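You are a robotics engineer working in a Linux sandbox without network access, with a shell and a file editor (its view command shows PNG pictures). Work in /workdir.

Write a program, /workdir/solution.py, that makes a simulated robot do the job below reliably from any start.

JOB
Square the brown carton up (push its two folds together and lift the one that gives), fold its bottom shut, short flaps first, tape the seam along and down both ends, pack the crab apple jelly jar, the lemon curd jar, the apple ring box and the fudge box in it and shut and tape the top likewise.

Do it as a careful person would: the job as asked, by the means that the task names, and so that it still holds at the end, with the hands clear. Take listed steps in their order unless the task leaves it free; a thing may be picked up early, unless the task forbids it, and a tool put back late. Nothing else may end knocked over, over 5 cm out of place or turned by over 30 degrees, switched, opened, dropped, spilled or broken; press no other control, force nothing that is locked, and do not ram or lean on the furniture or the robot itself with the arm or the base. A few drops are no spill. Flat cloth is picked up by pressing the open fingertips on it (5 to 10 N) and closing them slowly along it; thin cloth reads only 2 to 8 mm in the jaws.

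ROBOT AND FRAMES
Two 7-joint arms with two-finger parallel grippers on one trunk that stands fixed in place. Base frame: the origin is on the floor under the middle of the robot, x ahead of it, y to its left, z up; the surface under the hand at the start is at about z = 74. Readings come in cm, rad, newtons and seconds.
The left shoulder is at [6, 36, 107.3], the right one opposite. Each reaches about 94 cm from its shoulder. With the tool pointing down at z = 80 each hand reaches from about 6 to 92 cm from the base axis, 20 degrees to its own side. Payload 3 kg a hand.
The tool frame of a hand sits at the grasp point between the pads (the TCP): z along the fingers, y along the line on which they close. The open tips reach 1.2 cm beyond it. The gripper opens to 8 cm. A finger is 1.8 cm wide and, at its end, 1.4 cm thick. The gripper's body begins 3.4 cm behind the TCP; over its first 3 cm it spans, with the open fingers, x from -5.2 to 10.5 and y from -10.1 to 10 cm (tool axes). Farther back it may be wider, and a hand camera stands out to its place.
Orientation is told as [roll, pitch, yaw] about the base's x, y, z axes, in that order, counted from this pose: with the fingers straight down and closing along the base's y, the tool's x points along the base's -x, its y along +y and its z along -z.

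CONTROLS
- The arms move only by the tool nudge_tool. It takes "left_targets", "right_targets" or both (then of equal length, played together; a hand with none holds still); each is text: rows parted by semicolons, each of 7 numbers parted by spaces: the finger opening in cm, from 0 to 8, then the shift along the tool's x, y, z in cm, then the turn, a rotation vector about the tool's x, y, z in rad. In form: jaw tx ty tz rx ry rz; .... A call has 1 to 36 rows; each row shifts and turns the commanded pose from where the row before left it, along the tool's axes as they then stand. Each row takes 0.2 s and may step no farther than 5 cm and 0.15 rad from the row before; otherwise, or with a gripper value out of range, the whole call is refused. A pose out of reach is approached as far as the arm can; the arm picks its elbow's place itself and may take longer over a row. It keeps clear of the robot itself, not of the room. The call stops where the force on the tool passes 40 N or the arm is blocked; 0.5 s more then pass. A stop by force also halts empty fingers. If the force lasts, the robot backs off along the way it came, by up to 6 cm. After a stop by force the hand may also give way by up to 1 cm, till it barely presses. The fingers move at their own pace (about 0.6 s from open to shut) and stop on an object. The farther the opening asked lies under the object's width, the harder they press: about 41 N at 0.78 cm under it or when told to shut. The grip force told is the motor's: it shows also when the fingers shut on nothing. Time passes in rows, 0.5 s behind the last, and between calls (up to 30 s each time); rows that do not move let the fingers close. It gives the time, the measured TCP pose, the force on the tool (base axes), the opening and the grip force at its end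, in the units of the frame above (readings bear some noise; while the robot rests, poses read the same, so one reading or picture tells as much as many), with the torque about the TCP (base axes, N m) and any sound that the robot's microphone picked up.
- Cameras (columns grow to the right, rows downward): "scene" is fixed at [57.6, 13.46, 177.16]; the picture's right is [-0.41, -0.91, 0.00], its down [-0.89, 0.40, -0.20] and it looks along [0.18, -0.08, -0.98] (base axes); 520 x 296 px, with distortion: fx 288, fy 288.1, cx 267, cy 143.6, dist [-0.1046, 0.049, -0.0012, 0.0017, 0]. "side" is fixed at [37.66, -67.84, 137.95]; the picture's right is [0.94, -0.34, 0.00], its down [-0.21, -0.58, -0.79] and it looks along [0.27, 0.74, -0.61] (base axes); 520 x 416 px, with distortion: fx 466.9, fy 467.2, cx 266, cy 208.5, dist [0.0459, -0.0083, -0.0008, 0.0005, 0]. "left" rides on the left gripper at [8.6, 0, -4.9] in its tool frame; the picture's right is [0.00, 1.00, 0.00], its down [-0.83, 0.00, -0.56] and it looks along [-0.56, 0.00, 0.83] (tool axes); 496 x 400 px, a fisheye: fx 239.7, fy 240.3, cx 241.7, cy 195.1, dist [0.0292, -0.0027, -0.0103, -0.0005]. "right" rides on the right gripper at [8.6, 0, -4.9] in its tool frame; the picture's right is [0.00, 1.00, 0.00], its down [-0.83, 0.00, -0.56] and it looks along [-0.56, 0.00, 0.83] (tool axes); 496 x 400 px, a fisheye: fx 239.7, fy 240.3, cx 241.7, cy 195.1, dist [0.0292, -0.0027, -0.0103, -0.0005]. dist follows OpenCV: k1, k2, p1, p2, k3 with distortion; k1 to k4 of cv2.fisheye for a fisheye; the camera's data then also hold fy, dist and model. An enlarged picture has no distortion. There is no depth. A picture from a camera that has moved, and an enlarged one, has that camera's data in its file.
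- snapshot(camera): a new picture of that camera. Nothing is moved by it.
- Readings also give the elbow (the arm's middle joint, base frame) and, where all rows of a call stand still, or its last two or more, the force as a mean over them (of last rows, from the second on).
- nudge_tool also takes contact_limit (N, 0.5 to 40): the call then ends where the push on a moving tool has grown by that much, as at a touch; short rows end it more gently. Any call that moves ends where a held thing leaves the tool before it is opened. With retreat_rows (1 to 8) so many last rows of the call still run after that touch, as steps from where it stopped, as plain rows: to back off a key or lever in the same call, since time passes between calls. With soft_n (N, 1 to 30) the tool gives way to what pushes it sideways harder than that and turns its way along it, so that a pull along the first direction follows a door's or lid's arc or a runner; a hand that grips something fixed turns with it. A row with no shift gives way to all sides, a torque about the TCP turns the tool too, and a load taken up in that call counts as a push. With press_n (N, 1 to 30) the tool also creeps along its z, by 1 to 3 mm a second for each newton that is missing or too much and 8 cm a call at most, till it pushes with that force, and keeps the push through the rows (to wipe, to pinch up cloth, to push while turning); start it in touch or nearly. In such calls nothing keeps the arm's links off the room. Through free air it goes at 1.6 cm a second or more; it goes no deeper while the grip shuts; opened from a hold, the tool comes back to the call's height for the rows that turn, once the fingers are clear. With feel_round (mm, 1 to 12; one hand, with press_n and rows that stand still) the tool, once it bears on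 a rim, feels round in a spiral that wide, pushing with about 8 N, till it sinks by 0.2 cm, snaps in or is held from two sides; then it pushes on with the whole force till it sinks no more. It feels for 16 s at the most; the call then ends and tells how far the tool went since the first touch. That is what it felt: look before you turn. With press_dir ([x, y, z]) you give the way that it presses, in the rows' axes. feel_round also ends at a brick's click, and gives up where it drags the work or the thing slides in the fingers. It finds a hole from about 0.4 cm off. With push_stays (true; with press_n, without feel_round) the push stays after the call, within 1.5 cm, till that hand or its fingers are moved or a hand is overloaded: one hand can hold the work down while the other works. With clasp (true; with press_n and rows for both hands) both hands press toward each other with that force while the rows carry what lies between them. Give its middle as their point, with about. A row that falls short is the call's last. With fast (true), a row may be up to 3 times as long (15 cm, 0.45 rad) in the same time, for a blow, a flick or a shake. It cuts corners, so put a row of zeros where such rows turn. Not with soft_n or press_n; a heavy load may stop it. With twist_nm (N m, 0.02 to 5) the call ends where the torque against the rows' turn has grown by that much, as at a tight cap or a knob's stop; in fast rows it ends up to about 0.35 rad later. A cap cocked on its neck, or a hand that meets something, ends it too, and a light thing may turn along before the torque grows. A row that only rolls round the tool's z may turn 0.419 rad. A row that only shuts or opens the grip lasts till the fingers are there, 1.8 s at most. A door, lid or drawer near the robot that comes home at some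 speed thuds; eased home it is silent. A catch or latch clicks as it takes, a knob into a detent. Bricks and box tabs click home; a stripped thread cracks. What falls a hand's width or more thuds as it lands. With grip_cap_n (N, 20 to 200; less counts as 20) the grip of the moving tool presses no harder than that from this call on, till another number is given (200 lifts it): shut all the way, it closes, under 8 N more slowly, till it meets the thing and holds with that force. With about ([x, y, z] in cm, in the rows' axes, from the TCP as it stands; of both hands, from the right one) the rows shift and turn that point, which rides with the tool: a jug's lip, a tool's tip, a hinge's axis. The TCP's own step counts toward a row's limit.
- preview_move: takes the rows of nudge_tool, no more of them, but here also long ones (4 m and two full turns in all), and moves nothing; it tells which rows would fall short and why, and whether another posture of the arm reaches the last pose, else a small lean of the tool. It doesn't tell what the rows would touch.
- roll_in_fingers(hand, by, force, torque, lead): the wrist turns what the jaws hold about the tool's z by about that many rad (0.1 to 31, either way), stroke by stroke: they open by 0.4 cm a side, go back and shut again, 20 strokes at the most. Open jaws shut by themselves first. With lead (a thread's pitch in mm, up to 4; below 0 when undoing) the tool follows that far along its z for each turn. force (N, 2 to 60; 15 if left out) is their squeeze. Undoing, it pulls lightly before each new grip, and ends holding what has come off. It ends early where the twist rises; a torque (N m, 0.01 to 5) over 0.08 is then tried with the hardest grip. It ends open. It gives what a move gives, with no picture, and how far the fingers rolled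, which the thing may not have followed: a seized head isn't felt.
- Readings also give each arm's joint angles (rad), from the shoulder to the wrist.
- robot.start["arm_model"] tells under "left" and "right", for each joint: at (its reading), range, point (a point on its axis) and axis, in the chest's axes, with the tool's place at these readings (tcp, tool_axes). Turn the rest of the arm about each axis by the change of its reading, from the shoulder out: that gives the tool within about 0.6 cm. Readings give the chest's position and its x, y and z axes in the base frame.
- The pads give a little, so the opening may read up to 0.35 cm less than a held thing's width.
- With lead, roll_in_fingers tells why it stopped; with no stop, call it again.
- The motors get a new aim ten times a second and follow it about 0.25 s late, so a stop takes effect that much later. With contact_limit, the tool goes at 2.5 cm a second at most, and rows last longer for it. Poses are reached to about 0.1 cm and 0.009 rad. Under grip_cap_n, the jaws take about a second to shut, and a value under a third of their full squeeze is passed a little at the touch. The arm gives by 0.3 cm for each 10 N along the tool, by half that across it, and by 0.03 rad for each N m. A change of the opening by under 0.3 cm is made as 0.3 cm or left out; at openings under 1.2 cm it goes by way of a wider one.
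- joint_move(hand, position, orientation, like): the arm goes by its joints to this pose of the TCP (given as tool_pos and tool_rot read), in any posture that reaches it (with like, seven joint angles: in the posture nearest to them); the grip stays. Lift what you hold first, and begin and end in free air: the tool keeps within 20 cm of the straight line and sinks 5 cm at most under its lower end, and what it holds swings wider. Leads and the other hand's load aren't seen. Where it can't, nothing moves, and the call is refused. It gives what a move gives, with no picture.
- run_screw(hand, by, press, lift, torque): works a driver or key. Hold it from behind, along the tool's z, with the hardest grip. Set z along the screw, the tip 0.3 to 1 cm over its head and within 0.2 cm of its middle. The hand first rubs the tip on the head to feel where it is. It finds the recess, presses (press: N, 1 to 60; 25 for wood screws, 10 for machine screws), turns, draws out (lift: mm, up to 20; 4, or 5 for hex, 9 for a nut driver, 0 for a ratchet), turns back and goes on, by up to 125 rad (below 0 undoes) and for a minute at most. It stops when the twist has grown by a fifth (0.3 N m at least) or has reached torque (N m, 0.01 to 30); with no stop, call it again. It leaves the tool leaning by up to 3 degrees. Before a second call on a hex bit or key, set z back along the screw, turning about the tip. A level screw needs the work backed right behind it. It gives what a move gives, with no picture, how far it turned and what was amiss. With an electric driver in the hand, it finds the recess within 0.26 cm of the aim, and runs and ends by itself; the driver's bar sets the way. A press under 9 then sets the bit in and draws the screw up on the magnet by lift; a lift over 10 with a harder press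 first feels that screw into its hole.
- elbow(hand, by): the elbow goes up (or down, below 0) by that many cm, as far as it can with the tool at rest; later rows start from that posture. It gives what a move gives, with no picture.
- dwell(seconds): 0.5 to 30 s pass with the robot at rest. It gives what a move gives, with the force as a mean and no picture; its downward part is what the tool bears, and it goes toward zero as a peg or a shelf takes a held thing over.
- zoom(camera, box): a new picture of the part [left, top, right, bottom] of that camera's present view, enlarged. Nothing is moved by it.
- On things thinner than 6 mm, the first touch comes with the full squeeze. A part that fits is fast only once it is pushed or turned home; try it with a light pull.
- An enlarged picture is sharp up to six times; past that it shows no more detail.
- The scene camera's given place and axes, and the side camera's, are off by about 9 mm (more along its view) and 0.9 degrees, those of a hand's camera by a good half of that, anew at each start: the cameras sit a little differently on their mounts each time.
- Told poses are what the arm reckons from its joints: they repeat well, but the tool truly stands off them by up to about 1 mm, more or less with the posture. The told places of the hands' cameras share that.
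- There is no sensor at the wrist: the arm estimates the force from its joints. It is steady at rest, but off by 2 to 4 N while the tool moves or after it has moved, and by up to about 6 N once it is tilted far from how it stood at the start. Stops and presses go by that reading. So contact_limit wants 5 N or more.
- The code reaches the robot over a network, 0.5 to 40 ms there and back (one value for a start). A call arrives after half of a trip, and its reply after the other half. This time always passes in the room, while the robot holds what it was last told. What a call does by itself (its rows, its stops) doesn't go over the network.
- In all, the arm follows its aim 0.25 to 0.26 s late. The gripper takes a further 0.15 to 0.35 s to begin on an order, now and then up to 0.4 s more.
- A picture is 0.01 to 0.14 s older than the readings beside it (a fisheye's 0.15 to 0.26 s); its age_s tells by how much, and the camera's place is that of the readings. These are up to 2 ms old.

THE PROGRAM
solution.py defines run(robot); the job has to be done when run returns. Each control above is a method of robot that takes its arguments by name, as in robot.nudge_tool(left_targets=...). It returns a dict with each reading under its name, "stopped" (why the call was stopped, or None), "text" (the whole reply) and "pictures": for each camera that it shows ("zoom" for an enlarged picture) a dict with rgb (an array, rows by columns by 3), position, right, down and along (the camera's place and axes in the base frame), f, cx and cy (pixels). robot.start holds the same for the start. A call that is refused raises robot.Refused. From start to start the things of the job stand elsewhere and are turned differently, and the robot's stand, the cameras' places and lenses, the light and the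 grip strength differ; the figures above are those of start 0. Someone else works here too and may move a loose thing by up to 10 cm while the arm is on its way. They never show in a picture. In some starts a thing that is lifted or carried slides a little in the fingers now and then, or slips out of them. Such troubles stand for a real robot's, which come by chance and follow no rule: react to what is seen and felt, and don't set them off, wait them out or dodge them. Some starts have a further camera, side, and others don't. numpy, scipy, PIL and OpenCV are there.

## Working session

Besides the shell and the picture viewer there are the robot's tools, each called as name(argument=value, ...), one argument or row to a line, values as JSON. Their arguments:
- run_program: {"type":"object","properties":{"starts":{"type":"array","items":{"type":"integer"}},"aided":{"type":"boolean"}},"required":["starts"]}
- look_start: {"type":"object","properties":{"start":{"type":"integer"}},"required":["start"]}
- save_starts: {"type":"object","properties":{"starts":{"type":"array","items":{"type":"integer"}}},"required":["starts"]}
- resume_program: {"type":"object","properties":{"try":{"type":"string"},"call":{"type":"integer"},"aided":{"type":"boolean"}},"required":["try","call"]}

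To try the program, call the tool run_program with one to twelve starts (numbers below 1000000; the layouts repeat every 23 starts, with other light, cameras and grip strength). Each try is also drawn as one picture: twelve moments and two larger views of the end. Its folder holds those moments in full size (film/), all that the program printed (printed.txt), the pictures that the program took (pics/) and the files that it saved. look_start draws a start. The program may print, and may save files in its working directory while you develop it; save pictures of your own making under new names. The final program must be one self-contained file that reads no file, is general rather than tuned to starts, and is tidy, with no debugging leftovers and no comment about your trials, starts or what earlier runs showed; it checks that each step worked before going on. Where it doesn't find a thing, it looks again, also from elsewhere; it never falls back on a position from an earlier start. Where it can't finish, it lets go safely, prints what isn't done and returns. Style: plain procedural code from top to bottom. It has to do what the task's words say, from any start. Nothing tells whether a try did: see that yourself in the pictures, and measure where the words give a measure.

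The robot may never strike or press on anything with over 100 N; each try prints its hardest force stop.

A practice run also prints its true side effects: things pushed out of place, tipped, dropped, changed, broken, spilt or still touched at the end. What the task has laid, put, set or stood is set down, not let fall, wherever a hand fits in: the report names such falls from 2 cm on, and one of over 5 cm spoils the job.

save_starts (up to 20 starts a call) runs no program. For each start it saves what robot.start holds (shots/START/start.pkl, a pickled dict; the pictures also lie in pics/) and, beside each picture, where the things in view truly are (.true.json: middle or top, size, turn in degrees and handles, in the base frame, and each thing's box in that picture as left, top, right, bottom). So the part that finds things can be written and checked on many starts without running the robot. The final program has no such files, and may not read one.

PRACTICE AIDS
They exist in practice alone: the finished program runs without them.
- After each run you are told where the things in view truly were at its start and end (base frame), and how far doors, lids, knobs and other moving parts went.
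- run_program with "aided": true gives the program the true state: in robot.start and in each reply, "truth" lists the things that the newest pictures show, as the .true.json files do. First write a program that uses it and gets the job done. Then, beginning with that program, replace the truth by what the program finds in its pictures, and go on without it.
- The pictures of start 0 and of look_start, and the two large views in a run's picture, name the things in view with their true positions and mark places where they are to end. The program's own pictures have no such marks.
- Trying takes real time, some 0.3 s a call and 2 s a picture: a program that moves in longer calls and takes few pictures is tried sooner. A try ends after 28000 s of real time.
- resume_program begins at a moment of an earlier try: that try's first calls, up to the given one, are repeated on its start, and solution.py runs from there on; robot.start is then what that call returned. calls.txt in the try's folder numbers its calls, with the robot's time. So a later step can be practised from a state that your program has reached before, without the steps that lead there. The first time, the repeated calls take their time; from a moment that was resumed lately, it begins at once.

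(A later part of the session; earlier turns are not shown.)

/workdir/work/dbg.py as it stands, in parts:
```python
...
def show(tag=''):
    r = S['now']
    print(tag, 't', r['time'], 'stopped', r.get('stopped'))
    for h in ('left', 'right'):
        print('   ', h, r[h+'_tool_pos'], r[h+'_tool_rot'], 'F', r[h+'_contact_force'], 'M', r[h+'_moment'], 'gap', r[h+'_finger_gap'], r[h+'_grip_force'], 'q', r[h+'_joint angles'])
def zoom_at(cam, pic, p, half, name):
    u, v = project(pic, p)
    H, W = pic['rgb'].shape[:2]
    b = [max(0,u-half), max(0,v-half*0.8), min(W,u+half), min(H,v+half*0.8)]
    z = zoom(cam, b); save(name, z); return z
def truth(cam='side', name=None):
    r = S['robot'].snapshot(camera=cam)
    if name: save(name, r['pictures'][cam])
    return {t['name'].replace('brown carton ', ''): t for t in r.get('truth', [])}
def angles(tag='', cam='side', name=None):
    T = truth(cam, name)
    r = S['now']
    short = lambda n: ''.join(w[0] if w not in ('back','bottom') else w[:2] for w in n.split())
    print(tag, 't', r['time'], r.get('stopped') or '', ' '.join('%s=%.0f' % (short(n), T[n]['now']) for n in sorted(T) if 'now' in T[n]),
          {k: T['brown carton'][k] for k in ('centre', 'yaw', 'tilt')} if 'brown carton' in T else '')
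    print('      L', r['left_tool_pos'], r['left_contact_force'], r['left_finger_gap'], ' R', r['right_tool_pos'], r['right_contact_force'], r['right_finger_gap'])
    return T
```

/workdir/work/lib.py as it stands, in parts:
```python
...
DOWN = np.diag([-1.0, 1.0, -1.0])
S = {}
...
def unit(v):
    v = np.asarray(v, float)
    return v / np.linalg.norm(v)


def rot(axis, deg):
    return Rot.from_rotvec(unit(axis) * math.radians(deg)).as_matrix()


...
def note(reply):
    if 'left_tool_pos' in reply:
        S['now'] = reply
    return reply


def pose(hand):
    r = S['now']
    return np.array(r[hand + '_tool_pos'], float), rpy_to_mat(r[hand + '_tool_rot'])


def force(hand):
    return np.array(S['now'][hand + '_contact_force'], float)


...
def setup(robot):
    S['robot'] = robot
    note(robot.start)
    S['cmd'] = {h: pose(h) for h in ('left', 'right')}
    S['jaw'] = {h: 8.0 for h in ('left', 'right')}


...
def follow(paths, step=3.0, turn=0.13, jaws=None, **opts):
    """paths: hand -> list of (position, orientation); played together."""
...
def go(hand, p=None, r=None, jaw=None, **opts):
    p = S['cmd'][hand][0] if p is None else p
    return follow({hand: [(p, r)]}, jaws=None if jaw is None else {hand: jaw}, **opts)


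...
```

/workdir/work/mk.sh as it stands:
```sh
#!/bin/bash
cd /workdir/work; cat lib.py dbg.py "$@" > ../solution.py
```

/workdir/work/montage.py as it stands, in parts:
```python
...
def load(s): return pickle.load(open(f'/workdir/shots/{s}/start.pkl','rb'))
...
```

```bash
cd /workdir; head -16 runs/008_start19/printed.txt | sed 's/babof=0 batf=0//; s/fbof.*ltf=0//' | cut -c1-140; cat runs/008_start19/calls.txt | awk '{printf "%s:%s:%s ",$1,$2,substr($4,1,2)}'
```

```text
pushed (0, 0, 75.5, 76.15, 0.8) t 7.5   baw=178  lw=2 {'centre': [73.1, 7.5, 74.2], 'yaw': -90.0, 'tilt': 0}
      L [73.09, 18.89, 75.56] [0.3, 16.6, 1.3] 3.99  R [73.09, -18.8, 76.19] [-1.4, -17.8, 2.1] 3.99
arc 3 t 8.7   baw=176  lw=4 {'centre': [73.1, 7.5, 74.2], 'yaw': -90.0, 'tilt': 0}
      L [73.1, 18.88, 75.57] [0.6, 16.4, 1.8] 3.99  R [73.1, -18.76, 76.82] [-0.3, -16.5, 0.2] 3.99
arc 6 t 9.8   baw=172  lw=8 {'centre': [73.1, 7.5, 74.2], 'yaw': -90.0, 'tilt': 0}
      L [73.1, 18.87, 75.57] [2.0, 14.9, 0.9] 3.99  R [73.12, -18.68, 77.66] [0.3, -16.4, 0.8] 3.99
arc 12 t 11.5   baw=166  lw=14 {'centre': [73.1, 7.5, 74.2], 'yaw': -90.0, 'tilt': 0}
      L [73.08, 18.86, 75.56] [1.8, 14.6, 0.3] 3.99  R [73.11, -18.44, 79.22] [-0.9, -15.9, 1.4] 3.99
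arc 20 t 13.4   baw=158  lw=22 rbof=-0 {'centre': [73.1, 7.4, 74.2], 'yaw': -90.0, 'tilt': 0}
      L [73.07, 18.83, 75.55] [1.3, 13.9, 0.4] 3.99  R [73.11, -17.8, 81.34] [0.4, -14.2, 3.3] 3.99
down t 16.2   baw=178  lw=2 {'centre': [73.1, 7.6, 74.2], 'yaw': -90.0, 'tilt': 0}
      L [73.08, 18.9, 75.55] [-0.8, 16.4, 2.1] 3.99  R [73.13, -18.75, 76.18] [-0.7, -17.4, 2.3] 4.02
pushed (0, 0, 75.65, 76.15, 1.5) t 24.4   baw=178  lw=2 {'centre': [73.2, 7.6, 74.2], 'yaw': -90.0, 'tilt': 0}
      L [73.22, 18.84, 75.69] [0.4, 26.8, 0.0] 3.99  R [73.22, -18.74, 76.15] [-0.9, -27.6, 2.1] 4.02
arc 3 t 25.6   baw=175  lw=5 {'centre': [73.2, 7.6, 74.2], 'yaw': -90.0, 'tilt': 0}
      L [73.19, 18.86, 75.68] [1.5, 27.2, 0.3] 3.99  R [73.21, -18.7, 76.89] [0.8, -26.9, 1.4] 4.02
1:0.0:sn 2:3.7:nu 3:4.8:nu 4:7.5:nu 5:7.5:sn 6:8.7:nu 7:8.7:sn 8:9.8:nu 9:9.8:sn 10:11.5:nu 11:11.5:sn 12:13.4:nu 13:13.4:sn 14:16.2:nu 15:16.2:sn 16:18.7:nu 17:18.7:sn 18:19.8:nu 19:20.9:nu 20:24.4:nu 21:24.4:sn 22:25.6:nu 23:25.6:sn 24:26.7:nu 25:26.7:sn 26:28.4:nu 27:28.4:sn 28:30.3:nu 29:30.4:sn 30:33.1:nu 31:33.1:sn 32:35.6:nu 33:35.6:sn 34:37.1:nu 35:38.4:nu 36:41.4:nu 37:41.5:sn 38:42.5:nu 39:42.6:sn 40:43.7:nu 41:43.7:sn 42:45.4:nu 43:45.4:sn 44:47.3:nu 45:47.3:sn 46:50.0:nu 47:50.1:sn 48:52.6:nu 
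```

```bash
cd /workdir; python3 - <<'E'
s=open('work/dbg.py').read()
i=s.index('def angles')
s=s[:i]+'''def angles(tag='', cam='side', name=None, only=None):
    T = truth(cam, name)
    r = S['now']
    short = lambda n: ''.join(w[0] if w not in ('back','bottom') else w[:2] for w in n.split()[:2])
    c = T.get('brown carton')
    print(tag, r.get('stopped') or '', ' '.join('%s=%.0f' % (short(n), T[n]['now']) for n in sorted(T) if 'now' in T[n] and abs(T[n]['now']) > 1.5),
          (c['centre'], c['yaw'], c['tilt']) if c else '',
          '| L', np.round(r['left_tool_pos'], 1).tolist(), r['left_contact_force'], 'R', np.round(r['right_tool_pos'], 1).tolist(), r['right_contact_force'])
    return T
def wait(s):
    return note(S['robot'].dwell(seconds=s))
'''
open('work/dbg.py','w').write(s)
E
cat > work/e2.py <<'E'


def run(robot):
    setup(robot)
    RL0, RR0 = rot([0,0,1], -90) @ DOWN, rot([0,0,1], 90) @ DOWN
    RL, RR = rot([1,0,0], 0) @ RL0, rot([1,0,0], -15) @ RR0
    zl, zr, pre = 75.55, 75.5, 0.9
    x, yl, yr = 73, 18, -18
    follow({'left': [([x, yl + 2.2, 86], RL), ([x, yl + 2.2, 77], RL)], 'right': [([x, yr - 2.2, 86], RR), ([x, yr - 2.2, 77], RR)]}, jaws={'left': 4, 'right': 4})
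    follow({'left': [([x, yl + 2.2, zl], RL)], 'right': [([x, yr - 2.2, zr], RR)]}, step=0.5)
    follow({'left': [([x, yl + 0.85 - pre, zl], RL)], 'right': [([x, yr - 0.85 + pre, zr], RR)]}, step=0.2)
    angles('pushed')
    p0 = S['cmd']['right'][0].copy()
    arc = lambda t: p0 + [0, 15 * (math.cos(math.radians(2)) - math.cos(math.radians(t))), 15 * (math.sin(math.radians(t)) - math.sin(math.radians(2)))]
    follow({'right': [(arc(t), RR) for t in range(4, 22, 2)]})
    angles('20')
    follow({'right': [(arc(t) + [0, -(t - 20) * 0.05, 0], rot([1,0,0], -15 + (t - 20) * 0.6) @ RR0) for t in range(22, 46, 2)]})
    angles('44', name='a44')
    for k in range(4):
        go('right', S['cmd']['right'][0] + [0, -0.7, -0.3], step=0.3)
        angles('back')
    go('right', S['cmd']['right'][0] + [0, -5, 0], step=0.5)
    angles('free', name='free')
    wait(10)
    angles('free 10 s')
E
work/mk.sh e2.py
```

```text
(no output)
```

run_program(
  starts=[19],
  aided=true,
)

```text
start 19: the program ran to its end; ended at 31 s after 20 calls; force stops 0; side effects: none; picture: runs/009_start19/film.png
truly, at the start (base frame, cm): brown carton middle [73.0, 7.5, 74.2], turned -90.0 degrees; crab apple jelly jar middle [56.5, 19.7, 77.1], turned 68.0 degrees; brown carton inside top [68.8, 7.5, 81.8], turned -90.0 degrees; lemon curd jar middle [60.6, -26.9, 77.1], turned -67.0 degrees; apple ring box middle [79.4, 26.6, 77.0], turned -119.0 degrees; fudge box middle [72.1, -30.3, 76.0], turned -144.0 degrees; brown carton left bottom flap middle [64.8, 10.5, 74.8], turned to 0.0 degrees (shut 90.0, open 0.0); brown carton back bottom flap middle [64.4, -7.5, 75.1], turned to 0.0 degrees (shut 90.0, open 0.0); red tape gun middle [72.9, 38.8, 76.9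], turned 0.0 degrees; brown carton front bottom flap middle [64.4, 7.5, 74.2], turned to 0.0 degrees (shut 90.0, open 0.0); brown carton left wall middle [73.0, 10.5, 74.8], turned to 2.0 degrees (shut 90.0, open 0.0); brown carton back wall middle [73.0, -7.5, 75.1], turned to 178.0 degrees (shut 90.0, open 0.0); brown carton left top flap middle [81.2, 10.5, 74.8], turned to 0.0 degrees (shut 90.0, open 0.0); brown carton back top flap middle [81.6, -7.5, 75.1], turned to 0.0 degrees (shut 90.0, open 0.0); brown carton front top flap middle [81.6, 7.5, 74.2], turned to 0.0 degrees (shut 90.0, open 0.0)
truly, at the end (base frame, cm): brown carton middle [73.0, 6.4, 74.2], turned -90.0 degrees; crab apple jelly jar middle [56.5, 19.7, 77.1], turned 68.0 degrees; brown carton inside top [68.8, 6.4, 81.9], turned -90.0 degrees; lemon curd jar middle [60.6, -26.9, 77.1], turned -67.0 degrees; apple ring box middle [79.4, 26.6, 77.0], turned -119.0 degrees; fudge box middle [72.1, -30.3, 76.0], turned -144.0 degrees; brown carton left wall middle [73.0, 9.4, 74.8], turned to 2.0 degrees (shut 90.0, open 0.0); brown carton left top flap middle [81.2, 9.4, 74.8], turned to 0.3 degrees (shut 90.0, open 0.0); brown carton left bottom flap middle [64.7, 9.4, 74.8], turned to 0.3 degrees (shut 90.0, open 0.0); brown carton front top flap middle [81.6, 6.4, 74.2], turned to 0.0 degrees (shut 90.0, open 0.0); brown carton front bottom flap middle [64.3, 6.4, 74.2], turned to -0.0 degrees (shut 90.0, open 0.0); brown carton right wall middle [73.0, -11.6, 74.4], turned to 2.0 degrees (shut 90.0, open 0.0); brown carton back wall middle [73.0, -8.6, 75.1], turned to 178.0 degrees (shut 90.0, open 0.0); brown carton right bottom flap middle [64.7, -11.6, 74.4], turned to -0.0 degrees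 (shut 90.0, open 0.0); brown carton right top flap middle [81.2, -11.6, 74.4], turned to -0.0 degrees (shut 90.0, open 0.0); brown carton back bottom flap middle [64.3, -8.6, 75.1], turned to 0.4 degrees (shut 90.0, open 0.0)
truly, parts that move: brown carton left bottom flap turns from 90 (shut) to 0 (open) degrees: 0 at the start, 0 to 0.3 on the way, 0.3 at the end; brown carton back bottom flap turns from 90 (shut) to 0 (open) degrees: 0 at the start, 0 to 0.4 on the way, 0.4 at the end; brown carton front bottom flap turns from 90 (shut) to 0 (open) degrees: 0 at the start, 0 to 0 on the way, -0 at the end; brown carton left wall turns from 90 (shut) to 0 (open) degrees: 2 at the start, 2 to 2.1 on the way, 2 at the end; brown carton back wall turns from 90 (shut) to 0 (open) degrees: 178 at the start, 178 to 178 on the way, 178 at the end; brown carton left top flap turns from 90 (shut) to 0 (open) degrees: 0 at the start, 0 to 0.3 on the way, 0.3 at the end; brown carton back top flap turns from 90 (shut) to 0 (open) degrees: 0 at the start, 0 to 0.4 on the way, 0.4 at the end; brown carton front top flap turns from 90 (shut) to 0 (open) degrees: 0 at the start, 0 to 0 on the way, 0 at the end
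pushed  baw=178 lw=2 ([73.1, 7.5, 74.2], -90.0, 0) | L [73.1, 18.8, 75.5] [0.4, 16.7, 1.8] R [73.1, -18.8, 75.5] [-2.1, -16.4, 2.4]
20  baw=178 lw=2 ([73.1, 7.7, 75.5], -90.0, 7) | L [73.1, 18.9, 75.5] [-0.8, 19.2, 2.0] R [73.2, -18.2, 80.1] [0.2, -23.6, 1.6]
44  baw=178 lw=2 ([73.2, 8.4, 77.3], -90.0, 17) | L [73.1, 19.4, 75.5] [0.6, 25.5, 2.2] R [73.4, -16.6, 85.7] [-0.2, -30.8, 9.6]
back  baw=178 lw=2 ([73.1, 8.4, 77.2], -90.0, 17) | L [73.1, 19.4, 75.5] [0.3, 25.0, 2.2] R [73.3, -16.7, 85.4] [-0.6, -22.2, 6.1]
back  baw=178 lw=2 ([73.1, 8.0, 77.1], -90.0, 16) | L [73.1, 19.0, 75.5] [-0.6, 19.5, 1.6] R [73.2, -17.2, 85.0] [-0.5, -16.5, 5.2]
back  baw=178 lw=2 ([73.0, 7.6, 77.0], -90.0, 16) | L [73.0, 18.7, 75.5] [0.2, 13.7, 1.4] R [73.1, -17.6, 84.6] [0.4, -12.0, 3.2]
back  baw=178 lw=2 ([73.0, 7.3, 76.9], -90.0, 15) | L [73.0, 18.4, 75.5] [0.6, 9.1, 1.6] R [73.1, -18.1, 84.3] [0.2, -8.0, 2.1]
free  baw=178 lw=2 ([73.0, 6.4, 74.2], -90.0, 0) | L [73.0, 17.9, 75.5] [1.1, 1.0, -0.4] R [73.0, -22.7, 84.2] [-0.8, -0.4, -0.8]
free 10 s  baw=178 lw=2 ([73.0, 6.4, 74.2], -90.0, 0) | L [73.0, 17.9, 75.5] [1.0, 0.9, -0.3] R [73.0, -22.7, 84.2] [-0.8, -0.4, -0.7]
```

```bash
cd /workdir; cat > work/e2.py <<'E'


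def run(robot):
    setup(robot)
    RL0, RR0 = rot([0,0,1], -90) @ DOWN, rot([0,0,1], 90) @ DOWN
    V = []
    for ll, lr in ((20, 20), (30, 10), (20, 0), (10, 10), (10, 20), (0, 0), (30, 30)):
        for hl, hr, pre in ((0.15, 0.15, 1.0), (0.42, 0.15, 1.0), (0.15, 0.92, 1.0), (0.42, 0.92, 1.0), (0.42, 0.92, 0.45), (0.15, 0.15, 1.7)):
            V.append((ll, lr, hl, hr, pre))
    out = []
    for lean_l, lean_r, hl, hr, pre in V:
        RL, RR = rot([1,0,0], lean_l) @ RL0, rot([1,0,0], -lean_r) @ RR0
        T = truth()
        c = T['brown carton']['centre']
        x, yl, yr = 73, c[1] + 10.5, c[1] - 25.5
        edge = np.array([-0.88, 0, 1.2])
        L = lambda dy, z: (np.array([x, yl + dy + (0.7 - hl) * math.tan(math.radians(lean_l)), 74 + z]) - RL @ edge, RL)
        R = lambda dy, z: (np.array([x, yr - dy - (1.25 - hr) * math.tan(math.radians(lean_r)), 74 + z]) - RR @ edge, RR)
        follow({'left': [L(1.5, 3), L(1.5, 1)], 'right': [R(1.5, 3), R(1.5, 1.5)]}, jaws={'left': 4, 'right': 4})
        sh = 7.5 - c[1]
        follow({'left': [L(1.5, hl), L(sh - pre, hl)], 'right': [R(1.5, hr), R(-sh - pre, hr)]}, step=0.3)
        f = force('left')[1], force('right')[1]
        zs = [round((pose(h)[0] + pose(h)[1] @ edge)[2] - 74, 2) for h in ('left', 'right')]
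        p0 = S['cmd']['right'][0].copy()
        go('right', p0 + [0, 0.3, 2.6], step=0.4)
        T = truth()
        w = T.get('left wall', T.get('right wall'))['now']
        print((lean_l, lean_r, hl, hr, pre), 'F %.0f %.0f' % f, 'z %.2f %.2f' % tuple(zs), 'wall', w, 'tilt', T['brown carton']['tilt'])
        go('right', p0, step=0.7)
        follow({'left': [L(sh + 1.5, hl), L(sh + 1.5, 3)], 'right': [R(1.5 - sh, hr), R(1.5 - sh, 3)]}, step=1)
E
work/mk.sh e2.py
```

```text
(no output)
```

run_program(
  starts=[19],
  aided=true,
)

```text
start 19: the program ran to its end; ended at 401 s after 294 calls; force stops 4, the hardest at 50 N; side effects: none; picture: runs/010_start19/film.png
truly, at the start (base frame, cm): brown carton middle [73.0, 7.5, 74.2], turned -90.0 degrees; crab apple jelly jar middle [56.5, 19.7, 77.1], turned 68.0 degrees; brown carton inside top [68.8, 7.5, 81.8], turned -90.0 degrees; lemon curd jar middle [60.6, -26.9, 77.1], turned -67.0 degrees; apple ring box middle [79.4, 26.6, 77.0], turned -119.0 degrees; fudge box middle [72.1, -30.3, 76.0], turned -144.0 degrees; brown carton left bottom flap middle [64.8, 10.5, 74.8], turned to 0.0 degrees (shut 90.0, open 0.0); brown carton back bottom flap middle [64.4, -7.5, 75.1], turned to 0.0 degrees (shut 90.0, open 0.0); red tape gun middle [72.9, 38.8, 76.9], turned 0.0 degrees; brown carton front bottom flap middle [64.4, 7.5, 74.2], turned to 0.0 degrees (shut 90.0, open 0.0); brown carton left wall middle [73.0, 10.5, 74.8], turned to 2.0 degrees (shut 90.0, open 0.0); brown carton back wall middle [73.0, -7.5, 75.1], turned to 178.0 degrees (shut 90.0, open 0.0); brown carton left top flap middle [81.2, 10.5, 74.8], turned to 0.0 degrees (shut 90.0, open 0.0); brown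 carton back top flap middle [81.6, -7.5, 75.1], turned to 0.0 degrees (shut 90.0, open 0.0); brown carton front top flap middle [81.6, 7.5, 74.2], turned to 0.0 degrees (shut 90.0, open 0.0)
truly, at the end (base frame, cm): brown carton middle [71.5, 7.5, 74.2], turned -90.0 degrees; crab apple jelly jar middle [56.5, 19.7, 77.1], turned 68.0 degrees; brown carton inside top [67.3, 7.5, 81.8], turned -90.0 degrees; lemon curd jar middle [60.6, -26.9, 77.1], turned -67.0 degrees; apple ring box middle [84.3, 21.4, 76.0], turned 176.0 degrees; fudge box middle [72.1, -30.3, 76.0], turned -144.0 degrees; brown carton left wall middle [71.5, 10.5, 74.8], turned to 2.0 degrees (shut 90.0, open 0.0); brown carton right wall middle [71.5, -10.5, 74.4], turned to 2.0 degrees (shut 90.0, open 0.0); brown carton left top flap middle [79.8, 10.5, 74.8], turned to 0.1 degrees (shut 90.0, open 0.0); brown carton right top flap middle [79.8, -10.5, 74.4], turned to 0.1 degrees (shut 90.0, open 0.0); brown carton back wall middle [71.5, -7.5, 75.1], turned to 178.0 degrees (shut 90.0, open 0.0); brown carton left bottom flap middle [63.3, 10.5, 74.8], turned to -0.2 degrees (shut 90.0, open 0.0); brown carton right bottom flap middle [63.3, -10.5, 74.4], turned to 0.1 degrees (shut 90.0, open 0.0); brown carton front top flap middle [80.2, 7.5, 74.2], turned to 0.2 degrees (shut 90.0, open 0.0); brown carton back top flap middle [80.2, -7.5, 75.1], turned to 0.2 degrees (shut 90.0, open 0.0); brown carton back bottom flap middle [62.9, -7.5, 75.1], turned to 0.3 degrees (shut 90.0, open 0.0)
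truly, parts that move: brown carton left bottom flap turns from 90 (shut) to 0 (open) degrees: 0 at the start, -0.2 to 0.2 on the way, -0.2 at the end; brown carton back bottom flap turns from 90 (shut) to 0 (open) degrees: 0 at the start, 0 to 0.3 on the way, 0.3 at the end; brown carton front bottom flap turns from 90 (shut) to 0 (open) degrees: 0 at the start, 0 to 0.4 on the way, 0.4 at the end; brown carton left wall turns from 90 (shut) to 0 (open) degrees: 2 at the start, 2 to 12.6 on the way, 2 at the end; brown carton back wall turns from 90 (shut) to 0 (open) degrees: 178 at the start, 167.4 to 178 on the way, 178 at the end; brown carton left top flap turns from 90 (shut) to 0 (open) degrees: 0 at the start, -0.5 to 0.4 on the way, 0.1 at the end; brown carton back top flap turns from 90 (shut) to 0 (open) degrees: 0 at the start, 0 to 0.2 on the way, 0.2 at the end; brown carton front top flap turns from 90 (shut) to 0 (open) degrees: 0 at the start, 0 to 0.5 on the way, 0.2 at the end
.0 tilt 4
(20, 20, 0.15, 0.92, 1.0) F 16 -15 z 0.13 0.75 wall 2.0 tilt 4
(20, 20, 0.42, 0.92, 1.0) F 14 -16 z 0.30 0.73 wall 2.0 tilt 4
(20, 20, 0.42, 0.92, 0.45) F 6 -7 z 0.34 0.76 wall 2.0 tilt 4
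(20, 20, 0.15, 0.15, 1.7) F 24 -30 z 0.14 0.03 wall 2.0 tilt 4
(30, 10, 0.15, 0.15, 1.0) F 17 -19 z 0.16 0.20 wall 2.0 tilt 4
(30, 10, 0.42, 0.15, 1.0) F 17 -18 z 0.43 0.17 wall 2.0 tilt 4
(30, 10, 0.15, 0.92, 1.0) F 17 -18 z 0.10 0.97 wall 2.0 tilt 4
(30, 10, 0.42, 0.92, 1.0) F 16 -18 z 0.35 1.04 wall 2.0 tilt 4
(30, 10, 0.42, 0.92, 0.45) F 8 -11 z 0.34 0.98 wall 2.0 tilt 4
(30, 10, 0.15, 0.15, 1.7) F 29 -30 z 0.04 0.21 wall 2.0 tilt 4
(20, 0, 0.15, 0.15, 1.0) F 15 -16 z 0.19 0.23 wall 2.0 tilt 3
(20, 0, 0.42, 0.15, 1.0) F 14 -17 z 0.43 0.21 wall 2.0 tilt 4
(20, 0, 0.15, 0.92, 1.0) F 15 -18 z 0.21 0.86 wall 2.1 tilt 4
(20, 0, 0.42, 0.92, 1.0) F 17 -17 z 0.38 0.93 wall 2.1 tilt 4
(20, 0, 0.42, 0.92, 0.45) F 7 -8 z 0.41 0.90 wall 2.1 tilt 4
(20, 0, 0.15, 0.15, 1.7) F 25 -29 z 0.20 0.11 wall 2.0 tilt 4
(10, 10, 0.15, 0.15, 1.0) F 16 -16 z 0.25 0.18 wall 2.1 tilt 4
(10, 10, 0.42, 0.15, 1.0) F 15 -16 z 0.53 0.19 wall 2.1 tilt 4
(10, 10, 0.15, 0.92, 1.0) F 14 -15 z 0.29 0.96 wall 2.1 tilt 4
(10, 10, 0.42, 0.92, 1.0) F 2 -4 z 0.81 0.95 wall 2.0 tilt 4
(10, 10, 0.42, 0.92, 0.45) F 3 -1 z 0.74 0.97 wall 2.0 tilt 0
(10, 10, 0.15, 0.15, 1.7) F 30 -25 z 0.35 0.13 wall 2.1 tilt 4
(10, 20, 0.15, 0.15, 1.0) F 16 -17 z 0.21 0.19 wall 2.1 tilt 4
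(10, 20, 0.42, 0.15, 1.0) F 13 -16 z 0.55 0.16 wall 2.1 tilt 4
(10, 20, 0.15, 0.92, 1.0) F 14 -17 z 0.33 0.84 wall 2.1 tilt 4
(10, 20, 0.42, 0.92, 1.0) F 2 -4 z 0.79 0.83 wall 2.0 tilt 4
(10, 20, 0.42, 0.92, 0.45) F 4 0 z 0.77 0.84 wall 2.0 tilt 0
(10, 20, 0.15, 0.15, 1.7) F 8 -10 z 0.80 0.06 wall 2.0 tilt 4
(0, 0, 0.15, 0.15, 1.0) F 6 -1 z 0.83 0.17 wall 2.0 tilt 0
(0, 0, 0.42, 0.15, 1.0) F 3 -1 z 0.87 0.19 wall 2.0 tilt 0
(0, 0, 0.15, 0.92, 1.0) F 20 -18 z 0.20 0.88 wall 12.3 tilt 0
(0, 0, 0.42, 0.92, 1.0) F 18 -18 z 0.45 0.86 wall 12.0 tilt 0
(0, 0, 0.42, 0.92, 0.45) F 9 -11 z 0.49 0.88 wall 2.0 tilt 4
(0, 0, 0.15, 0.15, 1.7) F 30 -31 z 0.19 0.07 wall 12.6 tilt 0
(30, 30, 0.15, 0.15, 1.0) F 15 -19 z 0.20 0.19 wall 2.0 tilt 4
(30, 30, 0.42, 0.15, 1.0) F 15 -20 z 0.48 0.20 wall 2.0 tilt 4
(30, 30, 0.15, 0.92, 1.0) F 16 -19 z 0.17 0.93 wall 2.0 tilt 4
(30, 30, 0.42, 0.92, 1.0) F 15 -18 z 0.44 0.90 wall 2.0 tilt 4
(30, 30, 0.42, 0.92, 0.45) F 8 -9 z 0.54 0.91 wall 2.0 tilt 4
(30, 30, 0.15, 0.15, 1.7) F 27 -30 z 0.17 0.06 wall 2.1 tilt 4
```

```bash
cd /workdir; cat > work/e2.py <<'E'


def run(robot):
    setup(robot)
    RL0, RR0 = rot([0,0,1], -90) @ DOWN, rot([0,0,1], 90) @ DOWN
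    edge = np.array([-0.88, 0, 1.2])
    x, yl, yr = 73, 18, -18
    def L(dy, z, lean=0):
        R = rot([1,0,0], lean) @ RL0
        return np.array([x, yl + dy, 74 + z]) - R @ edge, R
    def R(th, pre, lean=0, down=0.0):
        M = rot([1,0,0], -lean) @ RR0
        p = np.array([x, -3 - 15 * math.cos(math.radians(th)), 74.37 + 15 * math.sin(math.radians(th)) - down])
        d = unit(np.array([x, yl, 74.35]) - p)
        return p + pre * d - M @ edge, M
    follow({'left': [L(1.5, 10), L(1.5, 1.5)], 'right': [R(2, -1.5, 0, -10), R(2, -1.5, 0, -1.5)]}, jaws={'left': 4, 'right': 4})
    follow({'left': [L(1.5, .3), L(-1.5, .3)], 'right': [R(2, -1.5), R(2, 1.5)]}, step=0.3)
    angles('pushed')
    ths = range(4, 22, 2)
    pre = lambda t: np.interp(t, [2, 8, 20, 30], [1.5, 1.5, 0.7, 0.3])
    follow({'left': [L(-pre(t), .3) for t in ths], 'right': [R(t, pre(t)) for t in ths]})
    angles('20')
    ths = range(22, 48, 2)
    follow({'left': [L(-pre(t), .3, -(t - 20) * 0.5) for t in ths], 'right': [R(t, pre(t), -(t - 20) * 0.5) for t in ths]})
    angles('46', name='a46')
    for k in range(3):
        go('right', S['cmd']['right'][0] + [0, -0.7, -0.3], step=0.3)
        angles('back')
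    go('right', S['cmd']['right'][0] + [0, -5, 0], step=0.5)
    angles('free', name='free')
    wait(10)
    angles('free 10 s')
E
work/mk.sh e2.py
```

```text
(no output)
```

run_program(
  starts=[19],
  aided=true,
)

```text
start 19: the program ran to its end; ended at 30 s after 17 calls; force stops 0; side effects: none; picture: runs/011_start19/film.png
truly, at the start (base frame, cm): brown carton middle [73.0, 7.5, 74.2], turned -90.0 degrees; crab apple jelly jar middle [56.5, 19.7, 77.1], turned 68.0 degrees; brown carton inside top [68.8, 7.5, 81.8], turned -90.0 degrees; lemon curd jar middle [60.6, -26.9, 77.1], turned -67.0 degrees; apple ring box middle [79.4, 26.6, 77.0], turned -119.0 degrees; fudge box middle [72.1, -30.3, 76.0], turned -144.0 degrees; brown carton left bottom flap middle [64.8, 10.5, 74.8], turned to 0.0 degrees (shut 90.0, open 0.0); brown carton back bottom flap middle [64.4, -7.5, 75.1], turned to 0.0 degrees (shut 90.0, open 0.0); red tape gun middle [72.9, 38.8, 76.9], turned 0.0 degrees; brown carton front bottom flap middle [64.4, 7.5, 74.2], turned to 0.0 degrees (shut 90.0, open 0.0); brown carton left wall middle [73.0, 10.5, 74.8], turned to 2.0 degrees (shut 90.0, open 0.0); brown carton back wall middle [73.0, -7.5, 75.1], turned to 178.0 degrees (shut 90.0, open 0.0); brown carton left top flap middle [81.2, 10.5, 74.8], turned to 0.0 degrees (shut 90.0, open 0.0); brown carton back top flap middle [81.6, -7.5, 75.1], turned to 0.0 degrees (shut 90.0, open 0.0); brown carton front top flap middle [81.6, 7.5, 74.2], turned to 0.0 degrees (shut 90.0, open 0.0)
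truly, at the end (base frame, cm): brown carton middle [73.0, 7.2, 74.2], turned -90.0 degrees; crab apple jelly jar middle [56.5, 19.7, 77.1], turned 68.0 degrees; brown carton inside top [68.8, 7.2, 81.8], turned -90.0 degrees; lemon curd jar middle [60.6, -26.9, 77.1], turned -67.0 degrees; apple ring box middle [79.4, 26.6, 77.0], turned -119.0 degrees; fudge box middle [72.1, -30.3, 76.0], turned -144.0 degrees; brown carton left wall middle [73.0, 10.4, 76.2], turned to 12.3 degrees (shut 90.0, open 0.0); brown carton left bottom flap middle [64.7, 10.5, 76.2], turned to -0.0 degrees (shut 90.0, open 0.0); brown carton left top flap middle [81.2, 10.4, 76.2], turned to 0.0 degrees (shut 90.0, open 0.0); brown carton right wall middle [72.9, -10.7, 75.8], turned to 12.3 degrees (shut 90.0, open 0.0); brown carton front bottom flap middle [64.3, 7.2, 74.2], turned to 0.3 degrees (shut 90.0, open 0.0); brown carton front top flap middle [81.6, 7.2, 74.2], turned to 0.3 degrees (shut 90.0, open 0.0); brown carton back wall middle [72.9, -7.4, 77.8], turned to 167.7 degrees (shut 90.0, open 0.0); brown carton right top flap middle [81.1, -10.7, 75.8], turned to -0.0 degrees (shut 90.0, open 0.0); brown carton right bottom flap middle [64.6, -10.6, 75.8], turned to -0.0 degrees (shut 90.0, open 0.0); brown carton back top flap middle [81.5, -7.5, 77.8], turned to 0.0 degrees (shut 90.0, open 0.0)
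truly, parts that move: brown carton left bottom flap turns from 90 (shut) to 0 (open) degrees: 0 at the start, 0 to 0 on the way, -0 at the end; brown carton back bottom flap turns from 90 (shut) to 0 (open) degrees: 0 at the start, 0 to 0 on the way, 0 at the end; brown carton front bottom flap turns from 90 (shut) to 0 (open) degrees: 0 at the start, 0 to 0.3 on the way, 0.3 at the end; brown carton left wall turns from 90 (shut) to 0 (open) degrees: 2 at the start, 2 to 47.1 on the way, 12.3 at the end; brown carton back wall turns from 90 (shut) to 0 (open) degrees: 178 at the start, 133 to 178 on the way, 167.7 at the end; brown carton left top flap turns from 90 (shut) to 0 (open) degrees: 0 at the start, 0 to 0 on the way, 0 at the end; brown carton back top flap turns from 90 (shut) to 0 (open) degrees: 0 at the start, 0 to 0 on the way, 0 at the end; brown carton front top flap turns from 90 (shut) to 0 (open) degrees: 0 at the start, 0 to 0.3 on the way, 0.3 at the end
pushed  baw=178 lw=2 ([73.2, 7.5, 74.2], -90.0, 0) | L [73.2, 18.8, 75.5] [-0.4, 26.9, 2.7] R [73.2, -18.8, 76.2] [-2.0, -26.3, 2.8]
20  baw=160 lw=20 ([73.1, 7.5, 74.2], -90.0, 0) | L [73.1, 18.9, 75.5] [0.8, 13.2, 1.0] R [73.1, -18.0, 80.8] [0.3, -14.7, 2.0]
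46  baw=133 lw=47 ([73.0, 7.4, 74.3], -90.0, 0) | L [73.0, 19.1, 75.4] [0.9, 3.8, 3.1] R [73.1, -14.5, 86.2] [0.4, -5.3, 2.0]
back  baw=135 lw=45 ([73.0, 7.4, 74.3], -90.0, 0) | L [73.0, 19.1, 75.4] [0.3, 4.0, 3.4] R [73.0, -15.0, 85.8] [-1.3, -2.1, 0.0]
back  baw=140 lw=40 ([73.0, 7.4, 74.5], -90.0, 1) | L [73.0, 19.1, 75.4] [0.1, 3.6, 3.7] R [73.0, -15.6, 85.5] [-0.6, -1.3, 0.5]
back  baw=146 lw=34 ([73.0, 7.3, 74.8], -90.0, 2) | L [73.0, 19.0, 75.4] [-0.1, 2.9, 3.7] R [73.0, -16.3, 85.3] [1.2, -1.3, -0.7]
free  baw=168 lw=12 ([73.0, 7.2, 74.2], -90.0, 0) | L [73.0, 18.9, 75.4] [-0.2, 1.7, 4.3] R [73.0, -21.4, 85.2] [-0.4, -1.3, 0.2]
free 10 s  baw=168 lw=12 ([73.0, 7.2, 74.2], -90.0, 0) | L [73.0, 18.9, 75.4] [-0.1, 1.6, 4.3] R [73.0, -21.3, 85.2] [-0.6, -1.4, 0.3]
```

```bash
cd /workdir; cat > work/kin.py <<'E'
"""offline arm model"""
import pickle
from lib import *
_st = pickle.load(open('/workdir/shots/0/start.pkl', 'rb'))
AM = _st['arm_model']; CH = np.array([0, 0, 107.31])
def _rv(a, t):
    K = np.array([[0, -a[2], a[1]], [a[2], 0, -a[0]], [-a[1], a[0], 0]])
    return np.eye(3) + math.sin(t) * K + (1 - math.cos(t)) * K @ K
_M = {h: dict(at=np.array(m['at']), ax=[unit(a) for a in m['axis']], pt=np.array(m['point']), tcp=np.array(m['tcp']), R=np.array(m['tool_axes']).T, rng=np.array(m['range'])) for h, m in AM.items()}
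def fk(h, q):
    m = _M[h]; R = np.eye(3); t = np.zeros(3); P = []; A = []
    for i in range(7):
        P.append(R @ m['pt'][i] + t + CH); A.append(R @ m['ax'][i])
        Ri = _rv(m['ax'][i], q[i] - m['at'][i])
        t = R @ (m['pt'][i] - Ri @ m['pt'][i]) + t; R = R @ Ri
    return R @ m['tcp'] + t + CH, R @ m['R'], np.array(P), np.array(A)
def margin(h, q):
    r = _M[h]['rng']; return np.minimum(q - r[:, 0], r[:, 1] - q)
def ik(h, p, R, q0=None, it=150, centre=0.05):
    m = _M[h]; q = (m['at'] if q0 is None else np.array(q0, float)).copy(); r = m['rng']
    for k in range(it):
        pp, RR, P, A = fk(h, q)
        e = np.r_[(p - pp) / 30, Rot.from_matrix(R @ RR.T).as_rotvec()]
        J = np.vstack([np.cross(A, pp - P).T / 30, A.T])
        Ji = J.T @ np.linalg.inv(J @ J.T + 1e-3 * np.eye(6))
        g = np.exp(-(q - r[:, 0]) / 0.3) - np.exp(-(r[:, 1] - q) / 0.3)
        g[2] -= 0.03 * q[2]
        dq = Ji @ e + (np.eye(7) - Ji @ J) @ g * (centre * 10 if k < it - 15 else 0)
        n = np.abs(dq).max()
        q = np.clip(q + dq * min(1, 0.25 / (n + 1e-9)), r[:, 0], r[:, 1])
        if n < 1e-4: break
    pp, RR, P, A = fk(h, q)
    return q, np.linalg.norm(p - pp) + 30 * Rot.from_matrix(R @ RR.T).magnitude()
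def track(h, poses, q0=None, verbose=True):
    q = q0; out = []
    for i, (p, R) in enumerate(poses):
        q, e = ik(h, np.array(p, float), R, q, it=150 if i == 0 else 40)
        P = fk(h, q)[2]
        if verbose: print(np.round(p, 1), 'q', np.round(q, 2), 'err %.1f' % e, 'm %.2f' % margin(h, q).min(), 'elbow', np.round(P[3]), 'wrist', np.round(P[4]))
        out.append((q, e))
    return out
E
cd work; python3 - <<'E'
from kin import *
def gunpose(roller, travel, lean):
    t=unit(travel); up=np.array([0,0,1.]); a=math.radians(lean)
    u=-(up*math.cos(a)+t*math.sin(a)); v=-(t*math.cos(a)-up*math.sin(a)); w=np.cross(u,v)
    return np.array(roller)-18.05*u+3.35*v, np.column_stack([-u,v,-w])
for yaw in (0,30,60,90):
  t=rot([0,0,1],yaw)@[1,0,0]; c=np.array([68,5,0.])
  print(yaw)
  track('left',[gunpose(c+t*s+[0,0,z],t,l) for s,z,l in ((-12,80,-40),(-10,85,-25),(0,85,0),(10,85,20),(12,80,50),(12,80,80))])
E
```

```text
0
[41.8  5.  91.7] q [ 0.12  0.3   0.18  2.58  1.83  1.45 -0.46] err 0.0 m 0.46 elbow [ 23.  33. 135.] wrist [ 40.  26. 100.]
[47.3  5.  99.9] q [0.11 0.15 0.17 2.49 1.8  1.42 0.05] err 0.0 m 0.55 elbow [ 19.  33. 137.] wrist [ 43.  26. 108.]
[ 64.6   5.  103. ] q [0.07 0.46 0.14 1.93 1.67 1.39 0.74] err 0.0 m 1.11 elbow [ 27.  33. 132.] wrist [ 59.  26. 110.]
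[ 81.    5.  103.1] q [0.09 0.96 0.12 1.12 1.56 1.39 1.41] err 0.0 m 0.67 elbow [ 36.  32. 119.] wrist [ 73.  26. 107.]
[91.7  5.  94.2] q [0.08 1.36 0.19 0.62 1.43 1.35 1.98] err 8.9 m 0.09 elbow [ 38.  32. 106.] wrist [76. 26. 99.]
[97.2  5.  86.4] q [0.   1.45 0.44 0.62 1.11 1.27 2.01] err 29.7 m 0.07 elbow [ 38.  32. 104.] wrist [76. 26. 94.]
30
[45.3 -8.1 91.7] q [-0.48  0.9   1.12  2.39  2.6   0.93 -1.24] err 0.0 m 0.26 elbow [ 33.  42. 124.] wrist [39. 12. 99.]
[50.1 -5.3 99.9] q [-0.65  0.63  1.29  2.37  2.59  0.8  -0.69] err 0.0 m 0.27 elbow [ 27.  42. 131.] wrist [ 42.  14. 108.]
[ 65.1   3.3 103. ] q [-0.66  0.64  1.13  2.08  2.15  0.67  0.19] err 0.0 m 0.72 elbow [ 28.  44. 130.] wrist [ 53.  20. 112.]
[ 79.3  11.5 103.1] q [-0.43  0.75  0.77  1.67  1.77  0.75  0.95] err 0.0 m 0.98 elbow [ 32.  42. 126.] wrist [ 65.  27. 110.]
[88.5 16.8 94.2] q [-0.19  1.07  0.42  1.2   1.66  0.93  1.66] err 0.0 m 0.42 elbow [ 37.  39. 116.] wrist [ 73.  32. 100.]
[93.3 19.6 86.4] q [-0.01  1.57  0.18  0.44  1.65  1.03  2.08] err 11.8 m 0.00 elbow [38. 35. 99.] wrist [76. 34. 91.]
60
[ 54.9 -17.7  91.7] q [-0.32  1.66  1.32  1.99  2.86  1.19 -2.06] err 0.4 m 0.00 elbow [ 38.  38. 102.] wrist [41.  0. 93.]
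[ 57.7 -12.9  99.9] q [-0.5   1.73  1.48  2.09  2.86  1.07 -2.03] err 5.1 m 0.00 elbow [ 37.  44. 102.] wrist [ 44.   5. 100.]
[ 66.3   2.1 103. ] q [-0.78  1.1   1.37  2.12  2.86  0.79 -1.  ] err 6.8 m 0.00 elbow [ 32.  50. 120.] wrist [ 52.  19. 108.]
[ 74.5  16.3 103.1] q [-0.73  0.65  1.04  1.99  2.69  0.66  0.14] err 0.0 m 0.17 elbow [ 27.  46. 130.] wrist [ 57.  28. 112.]
[79.8 25.5 94.2] q [-0.71  0.89  0.87  1.81  2.36  0.69  0.8 ] err 0.0 m 0.50 elbow [ 31.  49. 123.] wrist [ 62.  36. 103.]
[82.6 30.3 86.4] q [-0.67  1.08  0.78  1.64  2.17  0.72  1.4 ] err 0.0 m 0.65 elbow [ 34.  51. 117.] wrist [65. 41. 95.]
90
[ 68.  -21.2  91.7] q [ 0.11  1.73  1.49  1.35  2.86  1.48 -2.14] err 10.0 m 0.00 elbow [ 36.  24. 102.] wrist [ 48. -13.  96.]
[ 68.  -15.7  99.9] q [-0.11  1.73  1.58  1.65  2.86  1.53 -2.03] err 8.4 m 0.00 elbow [ 38.  31. 102.] wrist [ 47.  -7. 102.]
[ 68.    1.6 103. ] q [-0.64  1.73  1.54  2.13  2.86  1.48 -1.66] err 7.7 m 0.00 elbow [ 36.  48. 102.] wrist [ 47.  11. 103.]
[ 68.   18.  103.1] q [-1.12  1.73  1.5   2.36  2.86  1.23 -1.32] err 6.9 m 0.00 elbow [ 27.  60. 102.] wrist [ 47.  27. 103.]
[68.  28.7 94.2] q [-1.29  1.4   1.28  2.36  2.86  1.08 -0.33] err 0.6 m 0.00 elbow [ 22.  64. 110.] wrist [47. 37. 97.]
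[68.  34.2 86.4] q [-1.24  1.26  1.07  2.29  2.72  1.09  0.49] err 0.0 m 0.14 elbow [ 23.  63. 113.] wrist [47. 41. 92.]
```

```bash
cd /workdir; cat > work/e3.py <<'E'


def gunpose(roller, travel, lean):
    t=unit(travel); up=np.array([0,0,1.]); a=math.radians(lean)
    u=-(up*math.cos(a)+t*math.sin(a)); v=-(t*math.cos(a)-up*math.sin(a)); w=np.cross(u,v)
    return np.array(roller, float)-18.05*u+3.35*v, np.column_stack([-u,v,-w])

def look(name, at, half=45, cam='side'):
    p = S['robot'].start['pictures'][cam]
    return zoom_at(cam, p, at, half, name)

def run(robot):
    setup(robot)
    go('left', [69, 37.1, 85], DOWN, jaw=5)
    go('left', [69, 37.1, 76.9], step=1.5)
    go('left', jaw=0); wait(1)
    show('gripped')
    go('left', [69, 37.1, 80], step=1); 
    look('lift', [78, 37, 80], 70)
    go('left', [66, 30, 100]); wait(1)
    show('up')
    look('up', [74, 30, 100], 90)
    t = rot([0,0,1], 20) @ [1, 0, 0]
    go('left', *gunpose([64, 6, 88], t, 0)); wait(1)
    show('turned')
    look('turned', [64, 6, 99], 120)
    look('turned_head', [64, 6, 88], 45)
    go('right', [72, -14, 85], rot([0,0,1], 90) @ DOWN, jaw=4)
    go('right', [72, -14, 76.6])
    r = go('right', press_n=8, push_stays=True)
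    print(r['text'][-300:])
    go('left', *gunpose([64, 6, 78], t, 0), step=1.5)
    show('above')
    for z in (76.6, 76.2, 75.9, 75.6):
        r = go('left', *gunpose([64, 6, z], t, 0), step=0.3)
        print(z, r['left_tool_pos'], r['left_contact_force'], r['left_moment'], r['left_finger_gap'], [l for l in r['text'].split('\n') if 'sound' in l or 'hear' in l])
    look('down', [64, 6, 77])
    for s in (1, 2, 4, 8, 12):
        r = go('left', *gunpose(np.array([64, 6, 75.6]) + s * t, t, 0), step=0.5)
        print(s, r['left_tool_pos'], r['left_tool_rot'], r['left_contact_force'], r['left_moment'], r['left_finger_gap'], r['right_contact_force'])
    print(r['text'])
    look('rolled', [72, 9, 77], 60)
    for z in (78, 82):
        r = go('left', *gunpose(np.array([64, 6, z]) + 12 * t, t, 0), step=0.5)
        print(z, r['left_tool_pos'], r['left_contact_force'], r['left_moment'], r['left_finger_gap'])
    look('lifted', [72, 9, 79], 60)
E
work/mk.sh e3.py
```

```text
(no output)
```

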